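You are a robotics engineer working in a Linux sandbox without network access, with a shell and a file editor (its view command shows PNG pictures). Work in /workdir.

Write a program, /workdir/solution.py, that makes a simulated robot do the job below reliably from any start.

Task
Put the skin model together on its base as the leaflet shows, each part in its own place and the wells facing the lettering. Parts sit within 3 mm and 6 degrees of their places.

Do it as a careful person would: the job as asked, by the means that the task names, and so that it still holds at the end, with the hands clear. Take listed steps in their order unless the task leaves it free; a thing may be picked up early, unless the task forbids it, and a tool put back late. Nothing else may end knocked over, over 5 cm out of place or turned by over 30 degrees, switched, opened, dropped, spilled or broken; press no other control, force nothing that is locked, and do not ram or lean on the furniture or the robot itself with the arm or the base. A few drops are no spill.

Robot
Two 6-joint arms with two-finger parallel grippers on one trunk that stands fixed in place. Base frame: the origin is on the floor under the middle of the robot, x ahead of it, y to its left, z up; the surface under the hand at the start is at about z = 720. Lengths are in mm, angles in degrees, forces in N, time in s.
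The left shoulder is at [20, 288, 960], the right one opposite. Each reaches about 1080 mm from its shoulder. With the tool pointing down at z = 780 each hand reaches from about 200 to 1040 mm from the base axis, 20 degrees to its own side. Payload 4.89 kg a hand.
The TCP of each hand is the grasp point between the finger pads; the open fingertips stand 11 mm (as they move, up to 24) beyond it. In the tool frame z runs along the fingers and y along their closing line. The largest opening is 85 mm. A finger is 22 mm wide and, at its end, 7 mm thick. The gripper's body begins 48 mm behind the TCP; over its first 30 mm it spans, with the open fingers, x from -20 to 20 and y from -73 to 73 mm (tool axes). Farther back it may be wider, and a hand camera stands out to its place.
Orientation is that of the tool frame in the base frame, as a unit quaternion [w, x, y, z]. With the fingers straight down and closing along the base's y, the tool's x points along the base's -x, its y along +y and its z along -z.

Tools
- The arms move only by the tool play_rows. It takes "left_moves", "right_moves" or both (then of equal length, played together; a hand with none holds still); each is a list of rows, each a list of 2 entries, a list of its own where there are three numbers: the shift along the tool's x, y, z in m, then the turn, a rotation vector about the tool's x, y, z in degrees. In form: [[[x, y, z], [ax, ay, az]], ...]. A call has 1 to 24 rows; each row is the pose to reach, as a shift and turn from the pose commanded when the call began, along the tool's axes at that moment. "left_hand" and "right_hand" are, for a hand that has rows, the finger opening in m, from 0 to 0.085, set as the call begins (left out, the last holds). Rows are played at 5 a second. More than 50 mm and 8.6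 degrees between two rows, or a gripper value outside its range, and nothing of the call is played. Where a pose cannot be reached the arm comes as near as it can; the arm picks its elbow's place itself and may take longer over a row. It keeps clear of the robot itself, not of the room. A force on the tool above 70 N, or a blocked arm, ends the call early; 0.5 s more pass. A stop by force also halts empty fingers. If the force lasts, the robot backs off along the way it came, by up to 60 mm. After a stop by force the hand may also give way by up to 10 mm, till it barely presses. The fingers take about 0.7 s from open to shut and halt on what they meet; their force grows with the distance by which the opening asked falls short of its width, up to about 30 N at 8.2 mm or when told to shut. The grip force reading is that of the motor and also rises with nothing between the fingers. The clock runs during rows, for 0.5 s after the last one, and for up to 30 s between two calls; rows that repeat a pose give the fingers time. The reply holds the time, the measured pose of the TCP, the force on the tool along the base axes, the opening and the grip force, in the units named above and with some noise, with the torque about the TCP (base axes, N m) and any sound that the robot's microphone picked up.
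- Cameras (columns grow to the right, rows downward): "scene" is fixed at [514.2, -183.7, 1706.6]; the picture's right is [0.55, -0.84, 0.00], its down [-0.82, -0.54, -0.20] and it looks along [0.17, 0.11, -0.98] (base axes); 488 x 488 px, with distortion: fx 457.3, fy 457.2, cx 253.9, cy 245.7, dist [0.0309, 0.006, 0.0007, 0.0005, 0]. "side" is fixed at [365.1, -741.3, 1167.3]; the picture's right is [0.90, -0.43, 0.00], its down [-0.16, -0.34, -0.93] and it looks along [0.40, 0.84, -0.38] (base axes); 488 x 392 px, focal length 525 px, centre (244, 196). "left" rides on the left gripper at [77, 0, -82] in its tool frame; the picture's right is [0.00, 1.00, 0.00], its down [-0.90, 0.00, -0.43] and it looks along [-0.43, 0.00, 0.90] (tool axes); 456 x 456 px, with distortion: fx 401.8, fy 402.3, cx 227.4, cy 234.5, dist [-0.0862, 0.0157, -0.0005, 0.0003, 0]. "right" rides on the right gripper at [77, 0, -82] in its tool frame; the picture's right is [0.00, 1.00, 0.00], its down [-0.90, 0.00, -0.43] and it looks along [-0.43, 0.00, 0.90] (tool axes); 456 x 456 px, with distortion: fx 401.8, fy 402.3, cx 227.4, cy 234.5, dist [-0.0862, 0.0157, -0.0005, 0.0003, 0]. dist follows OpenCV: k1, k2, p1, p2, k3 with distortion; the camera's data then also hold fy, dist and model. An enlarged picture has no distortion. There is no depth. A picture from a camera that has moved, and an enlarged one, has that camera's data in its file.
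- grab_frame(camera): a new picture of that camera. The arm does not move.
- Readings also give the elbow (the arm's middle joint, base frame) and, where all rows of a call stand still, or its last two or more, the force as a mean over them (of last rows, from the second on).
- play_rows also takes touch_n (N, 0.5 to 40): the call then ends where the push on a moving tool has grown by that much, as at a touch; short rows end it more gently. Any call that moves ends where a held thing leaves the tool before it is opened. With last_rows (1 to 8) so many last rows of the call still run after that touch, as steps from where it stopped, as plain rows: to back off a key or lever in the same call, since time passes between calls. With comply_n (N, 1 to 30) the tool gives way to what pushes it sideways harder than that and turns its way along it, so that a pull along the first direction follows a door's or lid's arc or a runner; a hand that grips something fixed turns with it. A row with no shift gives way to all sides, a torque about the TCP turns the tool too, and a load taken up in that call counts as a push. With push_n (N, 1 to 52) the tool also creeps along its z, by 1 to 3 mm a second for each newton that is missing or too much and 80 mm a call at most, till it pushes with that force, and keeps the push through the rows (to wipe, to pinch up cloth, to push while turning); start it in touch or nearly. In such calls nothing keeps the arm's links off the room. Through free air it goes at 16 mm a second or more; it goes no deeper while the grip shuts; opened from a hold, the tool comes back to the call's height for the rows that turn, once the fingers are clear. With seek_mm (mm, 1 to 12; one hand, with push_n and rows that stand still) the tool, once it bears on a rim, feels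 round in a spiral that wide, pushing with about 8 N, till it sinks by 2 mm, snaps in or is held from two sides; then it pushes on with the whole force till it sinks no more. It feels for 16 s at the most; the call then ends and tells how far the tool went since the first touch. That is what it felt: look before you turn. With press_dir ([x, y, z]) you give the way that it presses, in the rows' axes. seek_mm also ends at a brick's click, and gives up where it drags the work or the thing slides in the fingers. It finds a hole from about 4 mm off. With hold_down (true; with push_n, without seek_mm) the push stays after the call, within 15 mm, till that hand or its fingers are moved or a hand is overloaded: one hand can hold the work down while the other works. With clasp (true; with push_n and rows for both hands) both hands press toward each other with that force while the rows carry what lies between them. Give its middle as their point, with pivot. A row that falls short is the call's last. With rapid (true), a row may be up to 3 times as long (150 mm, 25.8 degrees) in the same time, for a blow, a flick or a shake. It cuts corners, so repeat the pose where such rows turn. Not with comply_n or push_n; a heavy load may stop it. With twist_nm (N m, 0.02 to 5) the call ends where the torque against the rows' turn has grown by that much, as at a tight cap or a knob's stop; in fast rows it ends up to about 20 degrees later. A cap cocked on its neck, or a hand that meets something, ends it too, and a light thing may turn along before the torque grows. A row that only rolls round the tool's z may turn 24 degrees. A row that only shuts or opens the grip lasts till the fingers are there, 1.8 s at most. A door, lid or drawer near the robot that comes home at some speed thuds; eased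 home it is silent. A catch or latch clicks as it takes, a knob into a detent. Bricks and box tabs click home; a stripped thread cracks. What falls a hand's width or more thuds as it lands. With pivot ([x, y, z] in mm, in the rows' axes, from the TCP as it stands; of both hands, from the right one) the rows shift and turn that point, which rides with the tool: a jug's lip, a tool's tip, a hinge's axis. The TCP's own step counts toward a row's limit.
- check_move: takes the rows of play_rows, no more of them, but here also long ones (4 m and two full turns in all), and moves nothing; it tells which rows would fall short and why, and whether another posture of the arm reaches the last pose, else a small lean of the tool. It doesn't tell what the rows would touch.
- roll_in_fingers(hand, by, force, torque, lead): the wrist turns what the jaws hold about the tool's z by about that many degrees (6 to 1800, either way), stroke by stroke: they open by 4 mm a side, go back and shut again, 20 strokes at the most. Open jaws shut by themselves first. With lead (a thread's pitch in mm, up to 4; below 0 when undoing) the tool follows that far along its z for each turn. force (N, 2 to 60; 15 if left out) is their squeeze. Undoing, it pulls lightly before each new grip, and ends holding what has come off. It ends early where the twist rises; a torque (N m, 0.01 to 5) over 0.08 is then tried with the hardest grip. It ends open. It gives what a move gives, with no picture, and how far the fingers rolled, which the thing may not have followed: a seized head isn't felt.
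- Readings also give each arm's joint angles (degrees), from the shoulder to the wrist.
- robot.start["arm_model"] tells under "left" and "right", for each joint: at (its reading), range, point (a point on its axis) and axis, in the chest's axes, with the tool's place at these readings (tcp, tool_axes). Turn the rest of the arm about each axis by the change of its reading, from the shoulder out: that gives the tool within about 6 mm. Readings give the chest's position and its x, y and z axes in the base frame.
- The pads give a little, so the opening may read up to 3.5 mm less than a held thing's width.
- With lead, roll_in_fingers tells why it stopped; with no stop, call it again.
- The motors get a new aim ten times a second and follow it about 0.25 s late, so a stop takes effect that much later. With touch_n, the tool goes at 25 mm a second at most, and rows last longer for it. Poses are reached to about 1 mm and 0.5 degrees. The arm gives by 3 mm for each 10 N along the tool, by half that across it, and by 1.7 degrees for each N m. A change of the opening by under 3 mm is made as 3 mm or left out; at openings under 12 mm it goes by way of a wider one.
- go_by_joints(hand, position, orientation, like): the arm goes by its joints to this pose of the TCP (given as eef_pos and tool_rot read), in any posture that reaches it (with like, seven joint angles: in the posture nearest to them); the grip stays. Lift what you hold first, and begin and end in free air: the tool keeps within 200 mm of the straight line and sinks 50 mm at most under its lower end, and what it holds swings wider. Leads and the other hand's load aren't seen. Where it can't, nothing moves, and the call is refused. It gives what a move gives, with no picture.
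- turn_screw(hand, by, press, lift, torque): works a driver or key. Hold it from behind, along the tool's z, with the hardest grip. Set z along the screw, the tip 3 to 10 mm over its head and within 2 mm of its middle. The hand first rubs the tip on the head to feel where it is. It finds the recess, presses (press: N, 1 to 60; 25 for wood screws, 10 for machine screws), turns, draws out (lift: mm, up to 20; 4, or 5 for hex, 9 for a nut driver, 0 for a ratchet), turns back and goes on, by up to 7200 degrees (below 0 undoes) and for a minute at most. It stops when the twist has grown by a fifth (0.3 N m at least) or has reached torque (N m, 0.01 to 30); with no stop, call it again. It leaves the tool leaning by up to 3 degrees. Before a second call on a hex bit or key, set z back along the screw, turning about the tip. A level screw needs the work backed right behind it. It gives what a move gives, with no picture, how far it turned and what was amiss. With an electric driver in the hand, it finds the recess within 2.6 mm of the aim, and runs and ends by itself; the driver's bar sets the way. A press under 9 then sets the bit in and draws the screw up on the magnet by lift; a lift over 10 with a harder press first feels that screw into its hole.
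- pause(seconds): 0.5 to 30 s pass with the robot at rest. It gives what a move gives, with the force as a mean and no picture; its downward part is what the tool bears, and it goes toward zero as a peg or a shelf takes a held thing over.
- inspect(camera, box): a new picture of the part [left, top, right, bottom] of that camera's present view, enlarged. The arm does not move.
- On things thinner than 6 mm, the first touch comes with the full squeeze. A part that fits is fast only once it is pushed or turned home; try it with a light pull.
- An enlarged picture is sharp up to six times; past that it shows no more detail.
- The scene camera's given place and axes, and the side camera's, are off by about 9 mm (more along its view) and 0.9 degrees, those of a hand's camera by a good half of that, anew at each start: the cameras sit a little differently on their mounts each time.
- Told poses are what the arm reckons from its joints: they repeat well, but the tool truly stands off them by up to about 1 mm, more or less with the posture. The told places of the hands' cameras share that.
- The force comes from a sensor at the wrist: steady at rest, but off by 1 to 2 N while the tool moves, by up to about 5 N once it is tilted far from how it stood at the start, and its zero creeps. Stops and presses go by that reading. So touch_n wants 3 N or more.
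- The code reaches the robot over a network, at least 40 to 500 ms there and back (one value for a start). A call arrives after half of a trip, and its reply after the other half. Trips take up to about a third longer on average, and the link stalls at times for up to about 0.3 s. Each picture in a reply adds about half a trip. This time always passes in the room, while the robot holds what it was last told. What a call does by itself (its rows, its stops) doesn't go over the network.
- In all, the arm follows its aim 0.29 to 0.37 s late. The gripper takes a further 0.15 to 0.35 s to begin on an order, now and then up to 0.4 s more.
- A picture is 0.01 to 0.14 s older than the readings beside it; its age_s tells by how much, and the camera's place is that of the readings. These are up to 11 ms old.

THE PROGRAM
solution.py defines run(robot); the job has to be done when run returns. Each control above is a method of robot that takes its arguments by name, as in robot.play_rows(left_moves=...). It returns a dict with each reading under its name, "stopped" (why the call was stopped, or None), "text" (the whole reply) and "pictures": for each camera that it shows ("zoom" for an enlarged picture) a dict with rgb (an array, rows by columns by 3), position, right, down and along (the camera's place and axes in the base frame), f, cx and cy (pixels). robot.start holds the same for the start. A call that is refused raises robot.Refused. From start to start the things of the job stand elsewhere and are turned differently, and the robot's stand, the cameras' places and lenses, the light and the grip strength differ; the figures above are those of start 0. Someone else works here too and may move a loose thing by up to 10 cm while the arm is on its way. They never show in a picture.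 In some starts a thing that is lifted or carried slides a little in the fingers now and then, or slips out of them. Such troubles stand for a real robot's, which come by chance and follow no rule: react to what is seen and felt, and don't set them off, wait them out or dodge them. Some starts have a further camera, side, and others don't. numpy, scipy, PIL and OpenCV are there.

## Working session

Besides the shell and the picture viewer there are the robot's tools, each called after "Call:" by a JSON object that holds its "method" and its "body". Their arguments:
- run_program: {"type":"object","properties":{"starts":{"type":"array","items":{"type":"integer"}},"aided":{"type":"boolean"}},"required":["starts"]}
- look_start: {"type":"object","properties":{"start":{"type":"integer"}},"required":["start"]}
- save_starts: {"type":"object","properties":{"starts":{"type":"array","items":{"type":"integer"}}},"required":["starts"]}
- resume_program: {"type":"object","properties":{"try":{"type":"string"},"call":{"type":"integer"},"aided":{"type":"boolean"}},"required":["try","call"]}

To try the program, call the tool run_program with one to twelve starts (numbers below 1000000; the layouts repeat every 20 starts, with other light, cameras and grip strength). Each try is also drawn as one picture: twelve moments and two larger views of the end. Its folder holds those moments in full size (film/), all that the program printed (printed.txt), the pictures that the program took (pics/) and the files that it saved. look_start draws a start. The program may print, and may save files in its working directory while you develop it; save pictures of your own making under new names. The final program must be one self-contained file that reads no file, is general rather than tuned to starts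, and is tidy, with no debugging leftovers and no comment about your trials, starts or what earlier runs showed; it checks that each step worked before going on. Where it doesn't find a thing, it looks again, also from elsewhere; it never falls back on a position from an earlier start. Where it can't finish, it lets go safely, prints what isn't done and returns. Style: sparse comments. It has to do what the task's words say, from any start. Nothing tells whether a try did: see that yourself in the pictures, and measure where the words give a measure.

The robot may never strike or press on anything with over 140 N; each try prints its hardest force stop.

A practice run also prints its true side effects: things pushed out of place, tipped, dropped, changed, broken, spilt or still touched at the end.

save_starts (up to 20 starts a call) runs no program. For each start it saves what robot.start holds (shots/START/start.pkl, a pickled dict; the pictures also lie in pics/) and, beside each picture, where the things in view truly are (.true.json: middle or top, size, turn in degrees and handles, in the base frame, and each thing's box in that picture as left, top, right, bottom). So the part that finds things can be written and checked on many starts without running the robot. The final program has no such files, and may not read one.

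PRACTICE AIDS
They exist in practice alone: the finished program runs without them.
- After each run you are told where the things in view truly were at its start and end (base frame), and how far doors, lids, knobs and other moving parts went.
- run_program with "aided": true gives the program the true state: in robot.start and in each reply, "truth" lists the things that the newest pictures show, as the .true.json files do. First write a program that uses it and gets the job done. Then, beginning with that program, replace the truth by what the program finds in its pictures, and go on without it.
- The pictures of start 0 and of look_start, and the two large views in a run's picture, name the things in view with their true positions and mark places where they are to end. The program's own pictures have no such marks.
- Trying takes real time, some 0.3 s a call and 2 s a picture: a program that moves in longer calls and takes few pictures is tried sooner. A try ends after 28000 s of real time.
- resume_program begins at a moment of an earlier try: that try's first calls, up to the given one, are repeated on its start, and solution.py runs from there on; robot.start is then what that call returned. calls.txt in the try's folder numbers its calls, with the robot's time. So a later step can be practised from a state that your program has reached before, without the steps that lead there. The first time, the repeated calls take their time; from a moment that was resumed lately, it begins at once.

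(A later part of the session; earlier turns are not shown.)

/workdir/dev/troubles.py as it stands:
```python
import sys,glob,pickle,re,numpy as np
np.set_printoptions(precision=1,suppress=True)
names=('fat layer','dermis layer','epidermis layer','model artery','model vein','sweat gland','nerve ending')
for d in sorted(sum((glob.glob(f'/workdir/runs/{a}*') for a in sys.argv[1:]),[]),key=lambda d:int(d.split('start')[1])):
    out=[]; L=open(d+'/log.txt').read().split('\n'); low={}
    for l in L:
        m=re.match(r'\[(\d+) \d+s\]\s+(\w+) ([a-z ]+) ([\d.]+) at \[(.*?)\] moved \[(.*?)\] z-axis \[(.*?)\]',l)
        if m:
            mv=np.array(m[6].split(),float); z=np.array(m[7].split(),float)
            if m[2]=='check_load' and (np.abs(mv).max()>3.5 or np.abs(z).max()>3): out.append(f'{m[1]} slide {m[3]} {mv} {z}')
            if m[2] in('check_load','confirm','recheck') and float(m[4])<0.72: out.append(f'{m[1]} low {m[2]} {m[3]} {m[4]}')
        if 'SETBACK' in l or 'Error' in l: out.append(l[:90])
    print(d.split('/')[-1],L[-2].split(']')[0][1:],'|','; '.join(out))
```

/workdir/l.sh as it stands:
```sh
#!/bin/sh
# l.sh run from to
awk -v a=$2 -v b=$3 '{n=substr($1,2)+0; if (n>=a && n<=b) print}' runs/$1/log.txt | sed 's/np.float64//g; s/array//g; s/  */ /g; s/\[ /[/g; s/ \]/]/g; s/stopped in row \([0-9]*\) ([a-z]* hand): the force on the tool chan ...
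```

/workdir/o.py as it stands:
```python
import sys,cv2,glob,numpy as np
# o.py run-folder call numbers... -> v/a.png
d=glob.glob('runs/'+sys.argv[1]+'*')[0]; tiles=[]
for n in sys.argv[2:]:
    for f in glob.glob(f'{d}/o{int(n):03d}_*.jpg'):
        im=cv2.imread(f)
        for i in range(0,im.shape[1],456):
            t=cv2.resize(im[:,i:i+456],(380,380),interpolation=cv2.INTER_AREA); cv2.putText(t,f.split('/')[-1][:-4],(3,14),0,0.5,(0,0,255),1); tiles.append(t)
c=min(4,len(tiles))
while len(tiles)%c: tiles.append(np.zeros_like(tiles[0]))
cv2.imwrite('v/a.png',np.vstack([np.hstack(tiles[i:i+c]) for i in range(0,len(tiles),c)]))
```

Call:
{"method": "run_program", "body": {"starts": [60,61,62,63,64,65,66,67,68,69,70,71]}}

```text
start 60: the program ran to its end; ended at 711 s after 381 calls; force stops 0; side effects: none; picture: runs/017_start60/film.png
truly, at the start (base frame, mm): fat layer middle [870.0, 120.0, 741.0], turned -90.0 degrees; dermis layer middle [900.0, -180.0, 746.0], turned -88.0 degrees; epidermis layer middle [801.0, -10.0, 734.0], turned -90.0 degrees; model artery middle [750.0, 190.0, 742.0], turned -90.0 degrees; model vein middle [750.0, -210.0, 742.0], turned -90.0 degrees; hair follicle middle [660.0, 215.0, 762.0], turned -90.0 degrees; sweat gland middle [663.0, -299.0, 743.0], turned 109.0 degrees; nerve ending middle [653.0, 270.0, 740.0], turned -69.0 degrees; hair follicle middle [660.0, -235.0, 762.0], turned -90.0 degrees; purple toner plug middle [702.0, -398.0, 726.0], turned 90.0 degrees; yellow toner plug middle [702.0, -356.0, 726.0], turned 90.0 degrees; red toner plug middle [702.0, -440.0, 726.0], turned 90.0 degrees; purple toner plug middle [642.0, -377.0, 726.0], turned 90.0 degrees; red toner plug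 middle [642.0, -419.0, 726.0], turned 90.0 degrees; yellow toner plug middle [642.0, -334.0, 726.0], turned 90.0 degrees; orange toner plug middle [642.0, -462.0, 726.0], turned 90.0 degrees
truly, at the end (base frame, mm): fat layer middle [705.0, -9.0, 763.0], turned -90.0 degrees; dermis layer middle [705.0, -10.0, 794.0], turned -90.0 degrees; epidermis layer middle [705.0, -10.0, 818.0], turned -90.0 degrees; model artery middle [705.0, 6.0, 776.0], turned -90.0 degrees; model vein middle [705.0, -26.0, 776.0], turned -90.0 degrees; hair follicle middle [683.0, -52.0, 822.0], turned -150.0 degrees; sweat gland middle [683.0, 4.0, 811.0], turned 155.0 degrees; nerve ending middle [683.0, -24.0, 808.0], turned -113.0 degrees; hair follicle middle [682.0, 32.0, 822.0], turned -15.0 degrees; orange toner plug middle [642.0, -462.0, 726.0], turned 90.0 degrees; blue toner plug middle [642.0, -504.0, 726.0], turned 90.0 degrees; red toner plug middle [642.0, -419.0, 726.0], turned 90.0 degrees; green toner plug middle [642.0, -547.0, 726.0], turned 90.0 degrees; purple toner plug middle [642.0, -377.0, 726.0], turned 90.0 degrees; yellow toner plug middle [642.0, -334.0, 726.0], turned 90.0 degrees; purple face towel middle [700.0, 426.0, 743.0], its own corners [[628.0, 504.0, 728.0], [622.0, 347.0, 739.0], [764.0, 355.0, 753.0], [716.0, 482.0, 763.0]], 29% lying open
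Setback: the dermis slipped out of the fingers.
Setback: the dermis slipped out of the fingers.
The skin model is put together.

start 61: the program ran to its end; ended at 929 s after 414 calls; force stops 0; side effects: none; picture: runs/017_start61/film.png
truly, at the start (base frame, mm): fat layer middle [858.0, 271.0, 741.0], turned 84.0 degrees; dermis layer middle [870.0, -40.0, 746.0], turned -90.0 degrees; epidermis layer middle [801.0, 90.0, 734.0], turned -90.0 degrees; model artery middle [750.0, 290.0, 742.0], turned -90.0 degrees; model vein middle [750.0, -110.0, 742.0], turned -90.0 degrees; hair follicle middle [660.0, 315.0, 762.0], turned -90.0 degrees; sweat gland middle [667.0, -64.0, 751.0], turned 111.0 degrees; nerve ending middle [657.0, 227.0, 748.0], turned -111.0 degrees; hair follicle middle [660.0, -135.0, 762.0], turned -90.0 degrees; purple toner plug middle [642.0, -277.0, 726.0], turned 90.0 degrees; yellow toner plug middle [642.0, -234.0, 726.0], turned 90.0 degrees; red toner plug middle [642.0, -319.0, 726.0], turned 90.0 degrees; orange toner plug middle [642.0, -362.0, 726.0], turned 90.0 degrees; yellow toner plug middle [702.0, -256.0, 726.0], turned 90.0 degrees; purple toner plug middle [702.0, -298.0, 726.0], turned 90.0 degrees; skin model base middle [705.0, 90.0, 776.0], turned -90.0 degrees
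truly, at the end (base frame, mm): fat layer middle [705.0, 90.0, 763.0], turned -90.0 degrees; dermis layer middle [705.0, 91.0, 794.0], turned -90.0 degrees; epidermis layer middle [705.0, 91.0, 818.0], turned -90.0 degrees; model artery middle [705.0, 106.0, 776.0], turned -90.0 degrees; model vein middle [705.0, 74.0, 776.0], turned -90.0 degrees; hair follicle middle [683.0, 133.0, 822.0], turned -165.0 degrees; sweat gland middle [683.0, 104.0, 811.0], turned -23.0 degrees; nerve ending middle [683.0, 77.0, 808.0], turned -157.0 degrees; hair follicle middle [683.0, 49.0, 822.0], turned -30.0 degrees; green toner plug middle [642.0, -447.0, 726.0], turned 90.0 degrees; blue toner plug middle [642.0, -404.0, 726.0], turned 90.0 degrees; orange toner plug middle [642.0, -362.0, 726.0], turned 90.0 degrees; red toner plug middle [642.0, -319.0, 726.0], turned 90.0 degrees; purple face towel middle [700.0, 526.0, 743.0], its own corners [[628.0, 604.0, 728.0], [622.0, 447.0, 739.0], [764.0, 455.0, 753.0], [716.0, 582.0, 763.0]], 29% lying open; white towel dish middle [700.0, 525.0, 740.0], turned -90.0 degrees; green toner plug middle [702.0, -468.0, 726.0], turned 90.0 degrees
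Setback: the sweat gland slipped out of the fingers.
The skin model is put together.

start 62: the program ran to its end; ended at 683 s after 365 calls; force stops 0; side effects: none; picture: runs/017_start62/film.png
truly, at the start (base frame, mm): fat layer middle [880.0, 210.0, 741.0], turned 83.0 degrees; dermis layer middle [870.0, -90.0, 746.0], turned -90.0 degrees; epidermis layer middle [849.0, 77.0, 734.0], turned 0.0 degrees; model artery middle [750.0, 240.0, 742.0], turned -90.0 degrees; model vein middle [750.0, -160.0, 742.0], turned -90.0 degrees; hair follicle middle [660.0, 265.0, 762.0], turned -90.0 degrees; sweat gland middle [655.0, -246.0, 743.0], turned 49.0 degrees; nerve ending middle [577.0, 160.0, 740.0], turned -25.0 degrees; hair follicle middle [660.0, -185.0, 762.0], turned -90.0 degrees; red toner plug middle [642.0, -369.0, 726.0], turned 90.0 degrees; purple toner plug middle [642.0, -327.0, 726.0], turned 90.0 degrees; purple toner plug middle [702.0, -348.0, 726.0], turned 90.0 degrees; red toner plug middle [702.0, -390.0, 726.0], turned 90.0 degrees; orange toner plug middle [642.0, -412.0, 726.0], turned 90.0 degrees; yellow toner plug middle [702.0, -306.0, 726.0], turned 90.0 degrees; yellow toner plug middle [642.0, -284.0, 726.0], turned 90.0 degrees
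truly, at the end (base frame, mm): fat layer middle [705.0, 40.0, 763.0], turned -90.0 degrees; dermis layer middle [705.0, 40.0, 794.0], turned -90.0 degrees; epidermis layer middle [705.0, 40.0, 818.0], turned -90.0 degrees; model artery middle [705.0, 56.0, 776.0], turned -90.0 degrees; model vein middle [706.0, 24.0, 776.0], turned -90.0 degrees; hair follicle middle [683.0, 81.0, 822.0], turned -165.0 degrees; sweat gland middle [682.0, 53.0, 811.0], turned -37.0 degrees; nerve ending middle [683.0, 25.0, 808.0], turned -76.0 degrees; hair follicle middle [682.0, -2.0, 822.0], turned -40.0 degrees; green toner plug middle [642.0, -497.0, 726.0], turned 90.0 degrees; blue toner plug middle [642.0, -454.0, 726.0], turned 90.0 degrees; orange toner plug middle [642.0, -412.0, 726.0], turned 90.0 degrees; red toner plug middle [642.0, -369.0, 726.0], turned 90.0 degrees; purple toner plug middle [642.0, -327.0, 726.0], turned 90.0 degrees; purple face towel middle [700.0, 476.0, 743.0], its own corners [[628.0, 554.0, 728.0], [622.0, 397.0, 739.0], [764.0, 405.0, 753.0], [716.0, 532.0, 763.0]], 29% lying open; white towel dish middle [700.0, 475.0, 740.0], turned -90.0 degrees
Setback: the sweat gland does not go into its place.
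The skin model is put together.

start 63: the program ran to its end; ended at 765 s after 344 calls; force stops 0; side effects: none; picture: runs/017_start63/film.png
truly, at the start (base frame, mm): fat layer middle [870.0, 120.0, 741.0], turned -90.0 degrees; dermis layer middle [874.0, -180.0, 746.0], turned -92.0 degrees; epidermis layer middle [801.0, -10.0, 734.0], turned -90.0 degrees; model artery middle [750.0, 190.0, 742.0], turned -90.0 degrees; model vein middle [750.0, -210.0, 742.0], turned -90.0 degrees; hair follicle middle [660.0, 215.0, 762.0], turned -90.0 degrees; sweat gland middle [666.0, -161.0, 751.0], turned -122.0 degrees; nerve ending middle [606.0, 288.0, 740.0], turned -168.0 degrees; hair follicle middle [660.0, -235.0, 762.0], turned -90.0 degrees; yellow toner plug middle [642.0, -334.0, 726.0], turned 90.0 degrees; yellow toner plug middle [702.0, -356.0, 726.0], turned 90.0 degrees; purple toner plug middle [642.0, -377.0, 726.0], turned 90.0 degrees; purple toner plug middle [702.0, -398.0, 726.0], turned 90.0 degrees; red toner plug middle [642.0, -419.0, 726.0], turned 90.0 degrees; red toner plug middle [702.0, -440.0, 726.0], turned 90.0 degrees; skin model base middle [705.0, -10.0, 776.0], turned -90.0 degrees
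truly, at the end (base frame, mm): fat layer middle [705.0, -10.0, 763.0], turned -90.0 degrees; dermis layer middle [705.0, -10.0, 794.0], turned -90.0 degrees; epidermis layer middle [705.0, -10.0, 818.0], turned -90.0 degrees; model artery middle [706.0, 6.0, 776.0], turned -90.0 degrees; model vein middle [705.0, -26.0, 776.0], turned -90.0 degrees; hair follicle middle [682.0, 32.0, 822.0], turned -151.0 degrees; sweat gland middle [682.0, 4.0, 811.0], turned -32.0 degrees; nerve ending middle [682.0, -25.0, 808.0], turned 146.0 degrees; hair follicle middle [681.0, -53.0, 822.0], turned -30.0 degrees; orange toner plug middle [642.0, -462.0, 726.0], turned 90.0 degrees; blue toner plug middle [642.0, -504.0, 726.0], turned 90.0 degrees; red toner plug middle [642.0, -419.0, 726.0], turned 90.0 degrees; green toner plug middle [642.0, -547.0, 726.0], turned 90.0 degrees; purple toner plug middle [642.0, -377.0, 726.0], turned 90.0 degrees; yellow toner plug middle [642.0, -334.0, 726.0], turned 90.0 degrees; purple face towel middle [700.0, 426.0, 743.0], its own corners [[628.0, 504.0, 728.0], [622.0, 347.0, 739.0], [764.0, 355.0, 753.0], [716.0, 482.0, 763.0]], 29% lying open
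Setback: the dermis slipped out of the fingers.
The skin model is put together.

start 64: the program ran to its end; ended at 574 s after 310 calls; force stops 0; side effects: none; picture: runs/017_start64/film.png
truly, at the start (base frame, mm): fat layer middle [870.0, 170.0, 741.0], turned -90.0 degrees; dermis layer middle [870.0, -90.0, 746.0], turned -90.0 degrees; epidermis layer middle [801.0, 40.0, 734.0], turned -90.0 degrees; model artery middle [750.0, 240.0, 742.0], turned -90.0 degrees; model vein middle [750.0, -160.0, 742.0], turned -90.0 degrees; hair follicle middle [660.0, 265.0, 762.0], turned -90.0 degrees; sweat gland middle [692.0, -243.0, 743.0], turned 42.0 degrees; nerve ending middle [583.0, 248.0, 740.0], turned 86.0 degrees; hair follicle middle [660.0, -185.0, 762.0], turned -90.0 degrees; purple face towel middle [700.0, 476.0, 743.0], its own corners [[628.0, 554.0, 728.0], [622.0, 397.0, 739.0], [764.0, 405.0, 753.0], [716.0, 532.0, 763.0]], 29% lying open; white towel dish middle [700.0, 475.0, 740.0], turned -90.0 degrees; red toner plug middle [642.0, -369.0, 726.0], turned 90.0 degrees; purple toner plug middle [642.0, -327.0, 726.0], turned 90.0 degrees; orange toner plug middle [642.0, -412.0, 726.0], turned 90.0 degrees; yellow toner plug middle [642.0, -284.0, 726.0], turned 90.0 degrees; purple toner plug middle [702.0, -348.0, 726.0], turned 90.0 degrees
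truly, at the end (base frame, mm): fat layer middle [705.0, 40.0, 763.0], turned -90.0 degrees; dermis layer middle [705.0, 40.0, 794.0], turned -90.0 degrees; epidermis layer middle [705.0, 39.0, 818.0], turned -90.0 degrees; model artery middle [705.0, 56.0, 776.0], turned -90.0 degrees; model vein middle [706.0, 24.0, 776.0], turned -90.0 degrees; hair follicle middle [683.0, -3.0, 822.0], turned -135.0 degrees; sweat gland middle [682.0, 54.0, 811.0], turned 102.0 degrees; nerve ending middle [683.0, 26.0, 808.0], turned 11.0 degrees; hair follicle middle [683.0, 82.0, 822.0], turned -30.0 degrees; green toner plug middle [642.0, -497.0, 726.0], turned 90.0 degrees; blue toner plug middle [642.0, -454.0, 726.0], turned 90.0 degrees; orange toner plug middle [642.0, -412.0, 726.0], turned 90.0 degrees; red toner plug middle [642.0, -369.0, 726.0], turned 90.0 degrees; purple toner plug middle [642.0, -327.0, 726.0], turned 90.0 degrees; purple face towel middle [700.0, 476.0, 743.0], its own corners [[628.0, 554.0, 728.0], [622.0, 397.0, 739.0], [764.0, 405.0, 753.0], [716.0, 532.0, 763.0]], 29% lying open; white towel dish middle [700.0, 475.0, 740.0], turned -90.0 degrees
The skin model is put together.

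start 65: the program ran to its end; ended at 608 s after 318 calls; force stops 0; side effects: none; picture: runs/017_start65/film.png
truly, at the start (base frame, mm): fat layer middle [870.0, 170.0, 741.0], turned -90.0 degrees; dermis layer middle [895.0, -99.0, 746.0], turned -84.0 degrees; epidermis layer middle [801.0, 40.0, 734.0], turned -90.0 degrees; model artery middle [750.0, 240.0, 742.0], turned -90.0 degrees; model vein middle [750.0, -160.0, 742.0], turned -90.0 degrees; hair follicle middle [660.0, 265.0, 762.0], turned -90.0 degrees; sweat gland middle [694.0, -126.0, 751.0], turned 119.0 degrees; nerve ending middle [620.0, 190.0, 748.0], turned -56.0 degrees; hair follicle middle [660.0, -185.0, 762.0], turned -90.0 degrees; red toner plug middle [702.0, -390.0, 726.0], turned 90.0 degrees; orange toner plug middle [702.0, -433.0, 726.0], turned 90.0 degrees; orange toner plug middle [642.0, -412.0, 726.0], turned 90.0 degrees; red toner plug middle [642.0, -369.0, 726.0], turned 90.0 degrees; purple toner plug middle [702.0, -348.0, 726.0], turned 90.0 degrees; blue toner plug middle [642.0, -454.0, 726.0], turned 90.0 degrees; blue toner plug middle [702.0, -476.0, 726.0], turned 90.0 degrees
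truly, at the end (base frame, mm): fat layer middle [705.0, 40.0, 763.0], turned -90.0 degrees; dermis layer middle [705.0, 40.0, 794.0], turned -90.0 degrees; epidermis layer middle [705.0, 40.0, 818.0], turned -90.0 degrees; model artery middle [705.0, 56.0, 776.0], turned -90.0 degrees; model vein middle [705.0, 24.0, 776.0], turned -90.0 degrees; hair follicle middle [683.0, -2.0, 822.0], turned -150.0 degrees; sweat gland middle [683.0, 54.0, 811.0], turned 178.0 degrees; nerve ending middle [683.0, 26.0, 808.0], turned -131.0 degrees; hair follicle middle [683.0, 82.0, 822.0], turned -30.0 degrees; green toner plug middle [642.0, -497.0, 726.0], turned 90.0 degrees; blue toner plug middle [642.0, -454.0, 726.0], turned 90.0 degrees; orange toner plug middle [642.0, -412.0, 726.0], turned 90.0 degrees; red toner plug middle [642.0, -369.0, 726.0], turned 90.0 degrees; purple toner plug middle [642.0, -327.0, 726.0], turned 90.0 degrees; purple face towel middle [700.0, 476.0, 743.0], its own corners [[628.0, 554.0, 728.0], [622.0, 397.0, 739.0], [764.0, 405.0, 753.0], [716.0, 532.0, 763.0]], 29% lying open; white towel dish middle [700.0, 475.0, 740.0], turned -90.0 degrees
The skin model is put together.

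start 66: the program ran to its end; ended at 737 s after 331 calls; force stops 0; side effects: none; picture: runs/017_start66/film.png
truly, at the start (base frame, mm): fat layer middle [887.0, 190.0, 741.0], turned 89.0 degrees; dermis layer middle [887.0, -22.0, 746.0], turned -94.0 degrees; epidermis layer middle [801.0, 40.0, 734.0], turned -90.0 degrees; model artery middle [750.0, 240.0, 742.0], turned -90.0 degrees; model vein middle [750.0, -160.0, 742.0], turned -90.0 degrees; hair follicle middle [660.0, 265.0, 762.0], turned -90.0 degrees; sweat gland middle [660.0, -135.0, 751.0], turned -90.0 degrees; nerve ending middle [583.0, 285.0, 740.0], turned -47.0 degrees; hair follicle middle [660.0, -185.0, 762.0], turned -90.0 degrees; red toner plug middle [642.0, -369.0, 726.0], turned 90.0 degrees; orange toner plug middle [642.0, -412.0, 726.0], turned 90.0 degrees; red toner plug middle [702.0, -390.0, 726.0], turned 90.0 degrees; purple toner plug middle [702.0, -348.0, 726.0], turned 90.0 degrees; orange toner plug middle [702.0, -433.0, 726.0], turned 90.0 degrees; purple toner plug middle [642.0, -327.0, 726.0], turned 90.0 degrees; blue toner plug middle [642.0, -454.0, 726.0], turned 90.0 degrees
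truly, at the end (base frame, mm): fat layer middle [705.0, 40.0, 763.0], turned -90.0 degrees; dermis layer middle [705.0, 40.0, 794.0], turned -90.0 degrees; epidermis layer middle [705.0, 40.0, 818.0], turned -90.0 degrees; model artery middle [705.0, 55.0, 776.0], turned -90.0 degrees; model vein middle [706.0, 24.0, 776.0], turned -90.0 degrees; hair follicle middle [683.0, -2.0, 822.0], turned -150.0 degrees; sweat gland middle [681.0, 54.0, 811.0], turned -45.0 degrees; nerve ending middle [683.0, 26.0, 808.0], turned -123.0 degrees; hair follicle middle [682.0, 82.0, 822.0], turned -15.0 degrees; green toner plug middle [642.0, -497.0, 726.0], turned 90.0 degrees; blue toner plug middle [642.0, -454.0, 726.0], turned 90.0 degrees; orange toner plug middle [642.0, -412.0, 726.0], turned 90.0 degrees; red toner plug middle [642.0, -369.0, 726.0], turned 90.0 degrees; purple toner plug middle [642.0, -327.0, 726.0], turned 90.0 degrees; purple face towel middle [700.0, 476.0, 743.0], its own corners [[628.0, 554.0, 728.0], [622.0, 397.0, 739.0], [764.0, 405.0, 753.0], [716.0, 532.0, 763.0]], 29% lying open; white towel dish middle [700.0, 475.0, 740.0], turned -90.0 degrees
Setback: the fat layer is no longer where it was.
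The skin model is put together.

start 67: the program ran to its end; ended at 569 s after 313 calls; force stops 0; side effects: none; picture: runs/017_start67/film.png
truly, at the start (base frame, mm): fat layer middle [870.0, 170.0, 741.0], turned -90.0 degrees; dermis layer middle [900.0, -152.0, 746.0], turned -93.0 degrees; epidermis layer middle [801.0, 40.0, 734.0], turned -90.0 degrees; model artery middle [750.0, 240.0, 742.0], turned -90.0 degrees; model vein middle [750.0, -160.0, 742.0], turned -90.0 degrees; hair follicle middle [660.0, 265.0, 762.0], turned -90.0 degrees; sweat gland middle [696.0, -196.0, 751.0], turned -8.0 degrees; nerve ending middle [619.0, 176.0, 748.0], turned 124.0 degrees; hair follicle middle [660.0, -185.0, 762.0], turned -90.0 degrees; skin model base middle [705.0, 40.0, 776.0], turned -90.0 degrees; yellow toner plug middle [642.0, -284.0, 726.0], turned 90.0 degrees; purple toner plug middle [642.0, -327.0, 726.0], turned 90.0 degrees; yellow toner plug middle [702.0, -306.0, 726.0], turned 90.0 degrees; red toner plug middle [642.0, -369.0, 726.0], turned 90.0 degrees; parts board middle [765.0, 40.0, 731.0], turned -90.0 degrees; purple toner plug middle [702.0, -348.0, 726.0], turned 90.0 degrees
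truly, at the end (base frame, mm): fat layer middle [705.0, 40.0, 763.0], turned -90.0 degrees; dermis layer middle [706.0, 40.0, 794.0], turned -90.0 degrees; epidermis layer middle [705.0, 40.0, 818.0], turned -90.0 degrees; model artery middle [705.0, 56.0, 776.0], turned -90.0 degrees; model vein middle [705.0, 24.0, 776.0], turned -90.0 degrees; hair follicle middle [684.0, 82.0, 822.0], turned -149.0 degrees; sweat gland middle [683.0, 54.0, 811.0], turned 80.0 degrees; nerve ending middle [683.0, 26.0, 808.0], turned 49.0 degrees; hair follicle middle [683.0, -2.0, 822.0], turned -15.0 degrees; green toner plug middle [642.0, -497.0, 726.0], turned 90.0 degrees; blue toner plug middle [642.0, -454.0, 726.0], turned 90.0 degrees; orange toner plug middle [642.0, -412.0, 726.0], turned 90.0 degrees; red toner plug middle [642.0, -369.0, 726.0], turned 90.0 degrees; purple toner plug middle [642.0, -327.0, 726.0], turned 90.0 degrees; purple face towel middle [700.0, 476.0, 743.0], its own corners [[628.0, 554.0, 728.0], [622.0, 397.0, 739.0], [764.0, 405.0, 753.0], [716.0, 532.0, 763.0]], 29% lying open; white towel dish middle [700.0, 475.0, 740.0], turned -90.0 degrees
The skin model is put together.

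start 68: the program ran to its end; ended at 683 s after 360 calls; force stops 0; side effects: none; picture: runs/017_start68/film.png
truly, at the start (base frame, mm): fat layer middle [870.0, 170.0, 741.0], turned -90.0 degrees; dermis layer middle [898.0, -138.0, 746.0], turned 93.0 degrees; epidermis layer middle [801.0, 40.0, 734.0], turned -90.0 degrees; model artery middle [750.0, 240.0, 742.0], turned -90.0 degrees; model vein middle [750.0, -160.0, 742.0], turned -90.0 degrees; hair follicle middle [660.0, 265.0, 762.0], turned -90.0 degrees; sweat gland middle [690.0, -249.0, 743.0], turned 161.0 degrees; nerve ending middle [587.0, 367.0, 740.0], turned 22.0 degrees; hair follicle middle [660.0, -185.0, 762.0], turned -90.0 degrees; yellow toner plug middle [642.0, -284.0, 726.0], turned 90.0 degrees; purple toner plug middle [642.0, -327.0, 726.0], turned 90.0 degrees; red toner plug middle [642.0, -369.0, 726.0], turned 90.0 degrees; yellow toner plug middle [702.0, -306.0, 726.0], turned 90.0 degrees; purple toner plug middle [702.0, -348.0, 726.0], turned 90.0 degrees; orange toner plug middle [642.0, -412.0, 726.0], turned 90.0 degrees; red toner plug middle [702.0, -390.0, 726.0], turned 90.0 degrees
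truly, at the end (base frame, mm): fat layer middle [705.0, 40.0, 763.0], turned -90.0 degrees; dermis layer middle [705.0, 40.0, 794.0], turned -90.0 degrees; epidermis layer middle [705.0, 40.0, 818.0], turned -90.0 degrees; model artery middle [704.0, 56.0, 776.0], turned -90.0 degrees; model vein middle [704.0, 24.0, 776.0], turned -90.0 degrees; hair follicle middle [683.0, 82.0, 822.0], turned -120.0 degrees; sweat gland middle [683.0, 54.0, 811.0], turned -139.0 degrees; nerve ending middle [683.0, 26.0, 808.0], turned -21.0 degrees; hair follicle middle [683.0, -2.0, 822.0], turned -15.0 degrees; green toner plug middle [642.0, -497.0, 726.0], turned 90.0 degrees; blue toner plug middle [642.0, -454.0, 726.0], turned 90.0 degrees; orange toner plug middle [642.0, -412.0, 726.0], turned 90.0 degrees; red toner plug middle [642.0, -369.0, 726.0], turned 90.0 degrees; purple toner plug middle [642.0, -327.0, 726.0], turned 90.0 degrees; purple face towel middle [700.0, 476.0, 743.0], its own corners [[628.0, 554.0, 728.0], [622.0, 397.0, 739.0], [764.0, 405.0, 753.0], [716.0, 532.0, 763.0]], 29% lying open; white towel dish middle [700.0, 475.0, 740.0], turned -90.0 degrees
Setback: the left hair slipped out of the fingers.
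The skin model is put together.

start 69: the program ran to its end; ended at 724 s after 401 calls; force stops 0; side effects: none; picture: runs/017_start69/film.png
truly, at the start (base frame, mm): fat layer middle [870.0, 220.0, 741.0], turned -90.0 degrees; dermis layer middle [882.0, 21.0, 746.0], turned -81.0 degrees; epidermis layer middle [801.0, 90.0, 734.0], turned -90.0 degrees; model artery middle [750.0, 290.0, 742.0], turned -90.0 degrees; model vein middle [750.0, -110.0, 742.0], turned -90.0 degrees; hair follicle middle [660.0, 315.0, 762.0], turned -90.0 degrees; sweat gland middle [677.0, -199.0, 727.0], turned 0.0 degrees; nerve ending middle [631.0, 348.0, 740.0], turned -169.0 degrees; hair follicle middle [660.0, -135.0, 762.0], turned -90.0 degrees; red toner plug middle [642.0, -319.0, 726.0], turned 90.0 degrees; orange toner plug middle [642.0, -362.0, 726.0], turned 90.0 degrees; purple toner plug middle [642.0, -277.0, 726.0], turned 90.0 degrees; purple face towel middle [700.0, 526.0, 743.0], its own corners [[628.0, 604.0, 728.0], [622.0, 447.0, 739.0], [764.0, 455.0, 753.0], [716.0, 582.0, 763.0]], 29% lying open; blue toner plug middle [642.0, -404.0, 726.0], turned 90.0 degrees; red toner plug middle [702.0, -340.0, 726.0], turned 90.0 degrees; purple toner plug middle [702.0, -298.0, 726.0], turned 90.0 degrees
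truly, at the end (base frame, mm): fat layer middle [705.0, 90.0, 763.0], turned -90.0 degrees; dermis layer middle [705.0, 90.0, 794.0], turned -90.0 degrees; epidermis layer middle [801.0, 90.0, 734.0], turned -90.0 degrees; model artery middle [705.0, 106.0, 776.0], turned -90.0 degrees; model vein middle [705.0, 74.0, 776.0], turned -90.0 degrees; hair follicle middle [660.0, 315.0, 762.0], turned -90.0 degrees; sweat gland middle [683.0, 103.0, 811.0], turned 35.0 degrees; nerve ending middle [700.0, 427.0, 727.0], turned 78.0 degrees; hair follicle middle [660.0, -135.0, 762.0], turned -90.0 degrees; green toner plug middle [642.0, -447.0, 726.0], turned 90.0 degrees; blue toner plug middle [642.0, -404.0, 726.0], turned 90.0 degrees; orange toner plug middle [642.0, -362.0, 726.0], turned 90.0 degrees; red toner plug middle [642.0, -319.0, 726.0], turned 90.0 degrees; purple face towel middle [700.0, 526.0, 743.0], its own corners [[628.0, 604.0, 728.0], [622.0, 447.0, 739.0], [764.0, 455.0, 753.0], [716.0, 582.0, 763.0]], 29% lying open; white towel dish middle [700.0, 525.0, 740.0], turned -90.0 degrees; green toner plug middle [702.0, -468.0, 726.0], turned 90.0 degrees
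Setback: the nerve ending slipped out of the fingers.
Setback: the fingers met something on their way to the nerve ending.
Setback: the nerve ending is no longer where it was.
Setback: the nerve ending is no longer where it was.
Setback: the fingers met something on their way to the nerve ending.
Setback: the nerve ending is no longer where it was.
Setback: the nerve ending is no longer where it was.
Setback: the fingers met something on their way to the nerve ending.
Setback: the nerve ending is no longer where it was.
Setback: the nerve ending is no longer where it was.
Setback: the nerve ending is no longer where it was.
Not in place: nerve ending, left hair, right hair, epidermis.

start 70: the program ran to its end; ended at 655 s after 328 calls; force stops 0; side effects: none; picture: runs/017_start70/film.png
truly, at the start (base frame, mm): fat layer middle [870.0, 170.0, 741.0], turned -90.0 degrees; dermis layer middle [870.0, -90.0, 746.0], turned -90.0 degrees; epidermis layer middle [801.0, 40.0, 734.0], turned -90.0 degrees; model artery middle [750.0, 240.0, 742.0], turned -90.0 degrees; model vein middle [750.0, -160.0, 742.0], turned -90.0 degrees; hair follicle middle [660.0, 265.0, 762.0], turned -90.0 degrees; sweat gland middle [676.0, -241.0, 743.0], turned 137.0 degrees; nerve ending middle [567.0, 314.0, 740.0], turned -53.0 degrees; hair follicle middle [660.0, -185.0, 762.0], turned -90.0 degrees; yellow toner plug middle [642.0, -284.0, 726.0], turned 90.0 degrees; purple toner plug middle [642.0, -327.0, 726.0], turned 90.0 degrees; red toner plug middle [642.0, -369.0, 726.0], turned 90.0 degrees; yellow toner plug middle [702.0, -306.0, 726.0], turned 90.0 degrees; orange toner plug middle [642.0, -412.0, 726.0], turned 90.0 degrees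; purple toner plug middle [702.0, -348.0, 726.0], turned 90.0 degrees; red toner plug middle [702.0, -390.0, 726.0], turned 90.0 degrees
truly, at the end (base frame, mm): fat layer middle [705.0, 40.0, 763.0], turned -90.0 degrees; dermis layer middle [705.0, 40.0, 794.0], turned -90.0 degrees; epidermis layer middle [705.0, 40.0, 818.0], turned -90.0 degrees; model artery middle [705.0, 56.0, 776.0], turned -90.0 degrees; model vein middle [705.0, 24.0, 776.0], turned -90.0 degrees; hair follicle middle [683.0, -2.0, 822.0], turned -135.0 degrees; sweat gland middle [683.0, 54.0, 811.0], turned 167.0 degrees; nerve ending middle [683.0, 25.0, 808.0], turned -133.0 degrees; hair follicle middle [683.0, 82.0, 822.0], turned -15.0 degrees; green toner plug middle [642.0, -497.0, 726.0], turned 90.0 degrees; blue toner plug middle [642.0, -454.0, 726.0], turned 90.0 degrees; orange toner plug middle [642.0, -412.0, 726.0], turned 90.0 degrees; red toner plug middle [642.0, -369.0, 726.0], turned 90.0 degrees; purple toner plug middle [642.0, -327.0, 726.0], turned 90.0 degrees; purple face towel middle [700.0, 476.0, 743.0], its own corners [[628.0, 554.0, 728.0], [622.0, 397.0, 739.0], [764.0, 405.0, 753.0], [716.0, 532.0, 763.0]], 29% lying open; white towel dish middle [700.0, 475.0, 740.0], turned -90.0 degrees
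Setback: the dermis is no longer where it was.
The skin model is put together.

start 71: the program ran to its end; ended at 599 s after 310 calls; force stops 0; side effects: none; picture: runs/017_start71/film.png
truly, at the start (base frame, mm): fat layer middle [859.0, 229.0, 741.0], turned -80.0 degrees; dermis layer middle [870.0, -90.0, 746.0], turned -90.0 degrees; epidermis layer middle [801.0, 40.0, 734.0], turned -90.0 degrees; model artery middle [750.0, 240.0, 742.0], turned -90.0 degrees; model vein middle [750.0, -160.0, 742.0], turned -90.0 degrees; hair follicle middle [660.0, 265.0, 762.0], turned -90.0 degrees; sweat gland middle [699.0, -109.0, 751.0], turned -70.0 degrees; nerve ending middle [583.0, 343.0, 740.0], turned 85.0 degrees; hair follicle middle [660.0, -185.0, 762.0], turned -90.0 degrees; purple toner plug middle [642.0, -327.0, 726.0], turned 90.0 degrees; yellow toner plug middle [642.0, -284.0, 726.0], turned 90.0 degrees; yellow toner plug middle [702.0, -306.0, 726.0], turned 90.0 degrees; red toner plug middle [642.0, -369.0, 726.0], turned 90.0 degrees; purple toner plug middle [702.0, -348.0, 726.0], turned 90.0 degrees; red toner plug middle [702.0, -390.0, 726.0], turned 90.0 degrees; orange toner plug middle [642.0, -412.0, 726.0], turned 90.0 degrees
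truly, at the end (base frame, mm): fat layer middle [705.0, 40.0, 763.0], turned -90.0 degrees; dermis layer middle [706.0, 40.0, 794.0], turned -90.0 degrees; epidermis layer middle [705.0, 40.0, 818.0], turned -90.0 degrees; model artery middle [705.0, 56.0, 776.0], turned -90.0 degrees; model vein middle [705.0, 24.0, 776.0], turned -90.0 degrees; hair follicle middle [683.0, 82.0, 822.0], turned -164.0 degrees; sweat gland middle [683.0, 54.0, 811.0], turned 5.0 degrees; nerve ending middle [683.0, 25.0, 808.0], turned 41.0 degrees; hair follicle middle [683.0, -2.0, 822.0], turned -15.0 degrees; green toner plug middle [642.0, -497.0, 726.0], turned 90.0 degrees; blue toner plug middle [642.0, -454.0, 726.0], turned 90.0 degrees; orange toner plug middle [642.0, -412.0, 726.0], turned 90.0 degrees; red toner plug middle [642.0, -369.0, 726.0], turned 90.0 degrees; purple toner plug middle [642.0, -327.0, 726.0], turned 90.0 degrees; purple face towel middle [700.0, 476.0, 743.0], its own corners [[628.0, 554.0, 728.0], [622.0, 397.0, 739.0], [764.0, 405.0, 753.0], [716.0, 532.0, 763.0]], 29% lying open; white towel dish middle [700.0, 475.0, 740.0], turned -90.0 degrees
The skin model is put together.
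```

```bash
cd /workdir && python3 dev/troubles.py 017 | sed 's/; [0-9]* low [a-z_]* [a-z ]* 0.[67][0-9]//g' | cut -c1-700; grep -n "SETBACK the nerve ending slipped" runs/017_start69/log.txt
```

```text
017_start60 380 707s | [133 249s] SETBACK the dermis slipped out of the fingers; [169 316s] SETBACK the dermis slipped out of the fingers
017_start61 413 924s | [191 427s] SETBACK the sweat gland slipped out of the fingers
017_start62 364 680s | 143 slide dermis [ 0.1  0.  -4.2] [-0.3  0.3]; 173 slide sweat gland [ 0.7 -5.  21.5] [0.8 6.2]; 176 slide sweat gland [ 0.  -1.2 -6.6] [-0.7 -2.2]; 176 low check_load sweat gland 0.48; 176 slide sweat gland [ 0.2 -3.1 -6.7] [-1.4 -8.6]; 176 low check_load sweat gland 0.57; 176 slide sweat gland [-0.4 -3.  -7.1] [ 0.3 -8.1]; 176 low check_load sweat gland 0.49; 180 slide sweat gland [0.1 0.5 5.1] [-0.4  0.7]; 180 slide sweat gland [ 0.1 -0.5  6.2] [-0.6 -0.6]; 190 slide sweat gland [ 0.1 -0.2 -0.9] [  0.6 -14. ]; 198 slide sweat gland [-0.   2.5 -0.2] [-0.5  3.7]; 198 slide sweat gland [ 0.   0.5 -1.9] [ -0.4 -17.6]; 202 slide sweat gland [ 0.  -0.4 -0. ] [ -0.4 -15. ]
017_start63 343 760s | [134 300s] SETBACK the dermis slipped out of the fingers
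017_start64 309 570s | 
017_start65 317 604s | 
017_start66 330 733s | 44 low recheck fat layer 0.44; 44 low recheck fat layer 0.44; [44 118s] SETBACK the fat layer is no longer where it was; 186 slide sweat gland [ 1.1 -1.2  4.7] [ 0.1 -2.1]
017_start67 312 565s | 
017_start68 359 678s | [235 440s] SETBACK the left hair slipped out of the fingers
017_start69 400 720s | [219 426s] SETBACK the nerve ending slipped out of the fingers; [248 477s] SETBACK the fingers met something on their way to the nerve ending; [263 501s] SETBACK the nerve ending is no longer where it was; [279 526s] SETBACK the nerve ending is no longer where it was; [299 558s] SETBACK the fingers met something on their way to the nerve ending; [316 586s] SETBACK the nerve ending is no longer where it was; [332 611s] SETBACK the nerve ending is no longer where it was; [351 643s] SETBACK the fingers met something on their way to the nerve ending; [367 668s] SETBACK the nerve ending is no longer where it was; [384 695s] SETBACK the nerve ending is no longer where it was
017_start70 327 651s | 129 low recheck dermis 0.19; 129 low recheck dermis 0.47; [129 264s] SETBACK the dermis is no longer where it was
017_start71 309 595s | 
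99:[219 426s] SETBACK the nerve ending slipped out of the fingers
```

```bash
cd /workdir && ./l.sh 017_start69 205 275 | cut -c1-170
```

```text
[207 405s] examine nerve ending 0.90 at [630.4 347.5 740.8] moved [-0.8 -0.5 1.2] z-axis [0.3 0.4] 
[209 409s] examine nerve ending 0.91 at [631.2 347.5 739.8] moved [0.8 -0 -1.] z-axis [0.7 0.5] 
[209 409s] plan_to_seat nerve ending 0.7 left grip [0 0 49.7] open 15.3 pick [-0.5 0.7] -15 place [-0 -0.] -90 at [682.8 75.7 791.6] cpu 0.0
[212 414s] recheck nerve ending 0.89 at [631.2 347.5 739.7] moved [0 0.1 0.] z-axis [0.7 0.4] 
[215 420s] play left [631.6, 347.8, 770.0] F [0.1, -0.8, 0.8] w 15.6 
[216 422s] play left [631.7, 347.8, 770.0] F [0.4, -0.7, 0.6] w 4.3 
[219 426s] play left [631.3, 347.9, 883.4] F [0.3, -0.9, 0.1] w 0.0 stopped in row 5 (left hand): the held thing left the tool; the comman
[219 426s] SETBACK the nerve ending slipped out of the fingers
[221 428s] seek_base base 0.82 at [705.2 89.6 738.6] moved [-0.8 -6.4 0.] z-axis [0 0.] 
[227 428s] search nerve ending (([700.9, 426.8, 726.]), (0.01)) cpu 2.2
[230 440s] examine nerve ending 0.93 at [701.1 426.3 726.4] moved [0.2 -0.6 0.4] z-axis [78.5 -11.5] 
[232 444s] examine nerve ending 0.61 at [695.7 426.3 732.3] moved [-5.4 0.1 5.9] z-axis [78.6 -11.] 
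[232 444s] examine nerve ending 0.60 at [690.1 425.9 739.1] moved [-11 -0.4 12.7] z-axis [77.7 -10.8] 
[232 444s] advance nerve ending done=False cpu 4.4
[234 448s] examine sweat gland 0.90 at [682.5 103.3 810.9] moved [-0.3 -0.5 0.3] z-axis [0.1 0.2] 
[236 452s] examine sweat gland 0.96 at [682.7 103.2 811.] moved [0.2 -0 0.1] z-axis [0.4 0.3] 
[236 452s] advance sweat gland done=True (([0., 0., 0.]), (1.862202956800513e-18)) cpu 0.3
[239 459s] examine nerve ending 0.93 at [696.4 426.6 731.8] moved [0.7 0.3 -0.5] z-axis [78.5 -11.1] 
[242 464s] examine nerve ending 0.62 at [695.9 426.6 732.4] moved [-0.6 0 0.6] z-axis [78.6 -11.] 
[242 464s] examine nerve ending 0.60 at [695.7 426.6 732.4] moved [-0.7 0 0.6] z-axis [78.5 -11.] 
[242 464s] plan_to_seat nerve ending none cpu 0.2
[242 464s] plan_to_spot nerve ending 5.5 left grip [0 -20.1 46.] open 15.3 pick [8.2 42.2] -11 place [-0 -50.] -0 at [485.2 249.7 719.6] cpu 0.1
[245 471s] recheck nerve ending 0.95 at [700 426.7 732.4] moved [4.2 0.1 0.1] z-axis [77.6 -12.] 
[248 477s] play left [726.7, 421.1, 778.5] F [1.3, -2.1, 1.2] w 15.2 TOUCH9
[248 477s] SETBACK the fingers met something on their way to the nerve ending
[250 480s] seek_base base 0.82 at [705.3 89.7 738.6] moved [-0.7 -6.3 0.] z-axis [-0 -0.] 
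[256 480s] search nerve ending (([700.6, 426.7, 726.7]), (-0.0)) cpu 2.2
[259 492s] examine nerve ending 0.93 at [700.5 426.4 727.3] moved [-0.2 -0.2 0.6] z-axis [78.5 -11.5] 
[261 496s] examine nerve ending 0.58 at [696.1 426.3 733.] moved [-4.4 -0.1 5.7] z-axis [78.6 -11.4] 
[261 496s] examine nerve ending 0.60 at [692.6 426.3 736.9] moved [-7.9 -0.1 9.7] z-axis [74.8 -12.9] 
[261 496s] plan_to_seat nerve ending none cpu 0.2
[261 496s] plan_to_spot nerve ending 6.2 left grip [0 -18.5 45.9] open 15.3 pick [19.9 39.2] -5 place [-20 -34.6] -30 at [485.2 249.7 719.6] cpu 0.1
[263 501s] recheck nerve ending 0.93 at [700.5 424.9 736.9] moved [7.9 -1.4 -0.] z-axis [74 -13.8] 
[263 501s] SETBACK the nerve ending is no longer where it was
[265 504s] seek_base base 0.82 at [705.3 89.6 738.6] moved [-0.7 -6.4 0.] z-axis [-0 -0.] 
[271 504s] search nerve ending (([700.7, 426.7, 726.5]), (0.01)) cpu 2.1
[274 515s] examine nerve ending 0.91 at [701 426.4 726.7] moved [0.3 -0.3 0.3] z-axis [78.5 -11.5] 
```

```bash
cd /workdir && python3 o.py 017_start69 232 242 245 261 263
```

```text
(no output)
```

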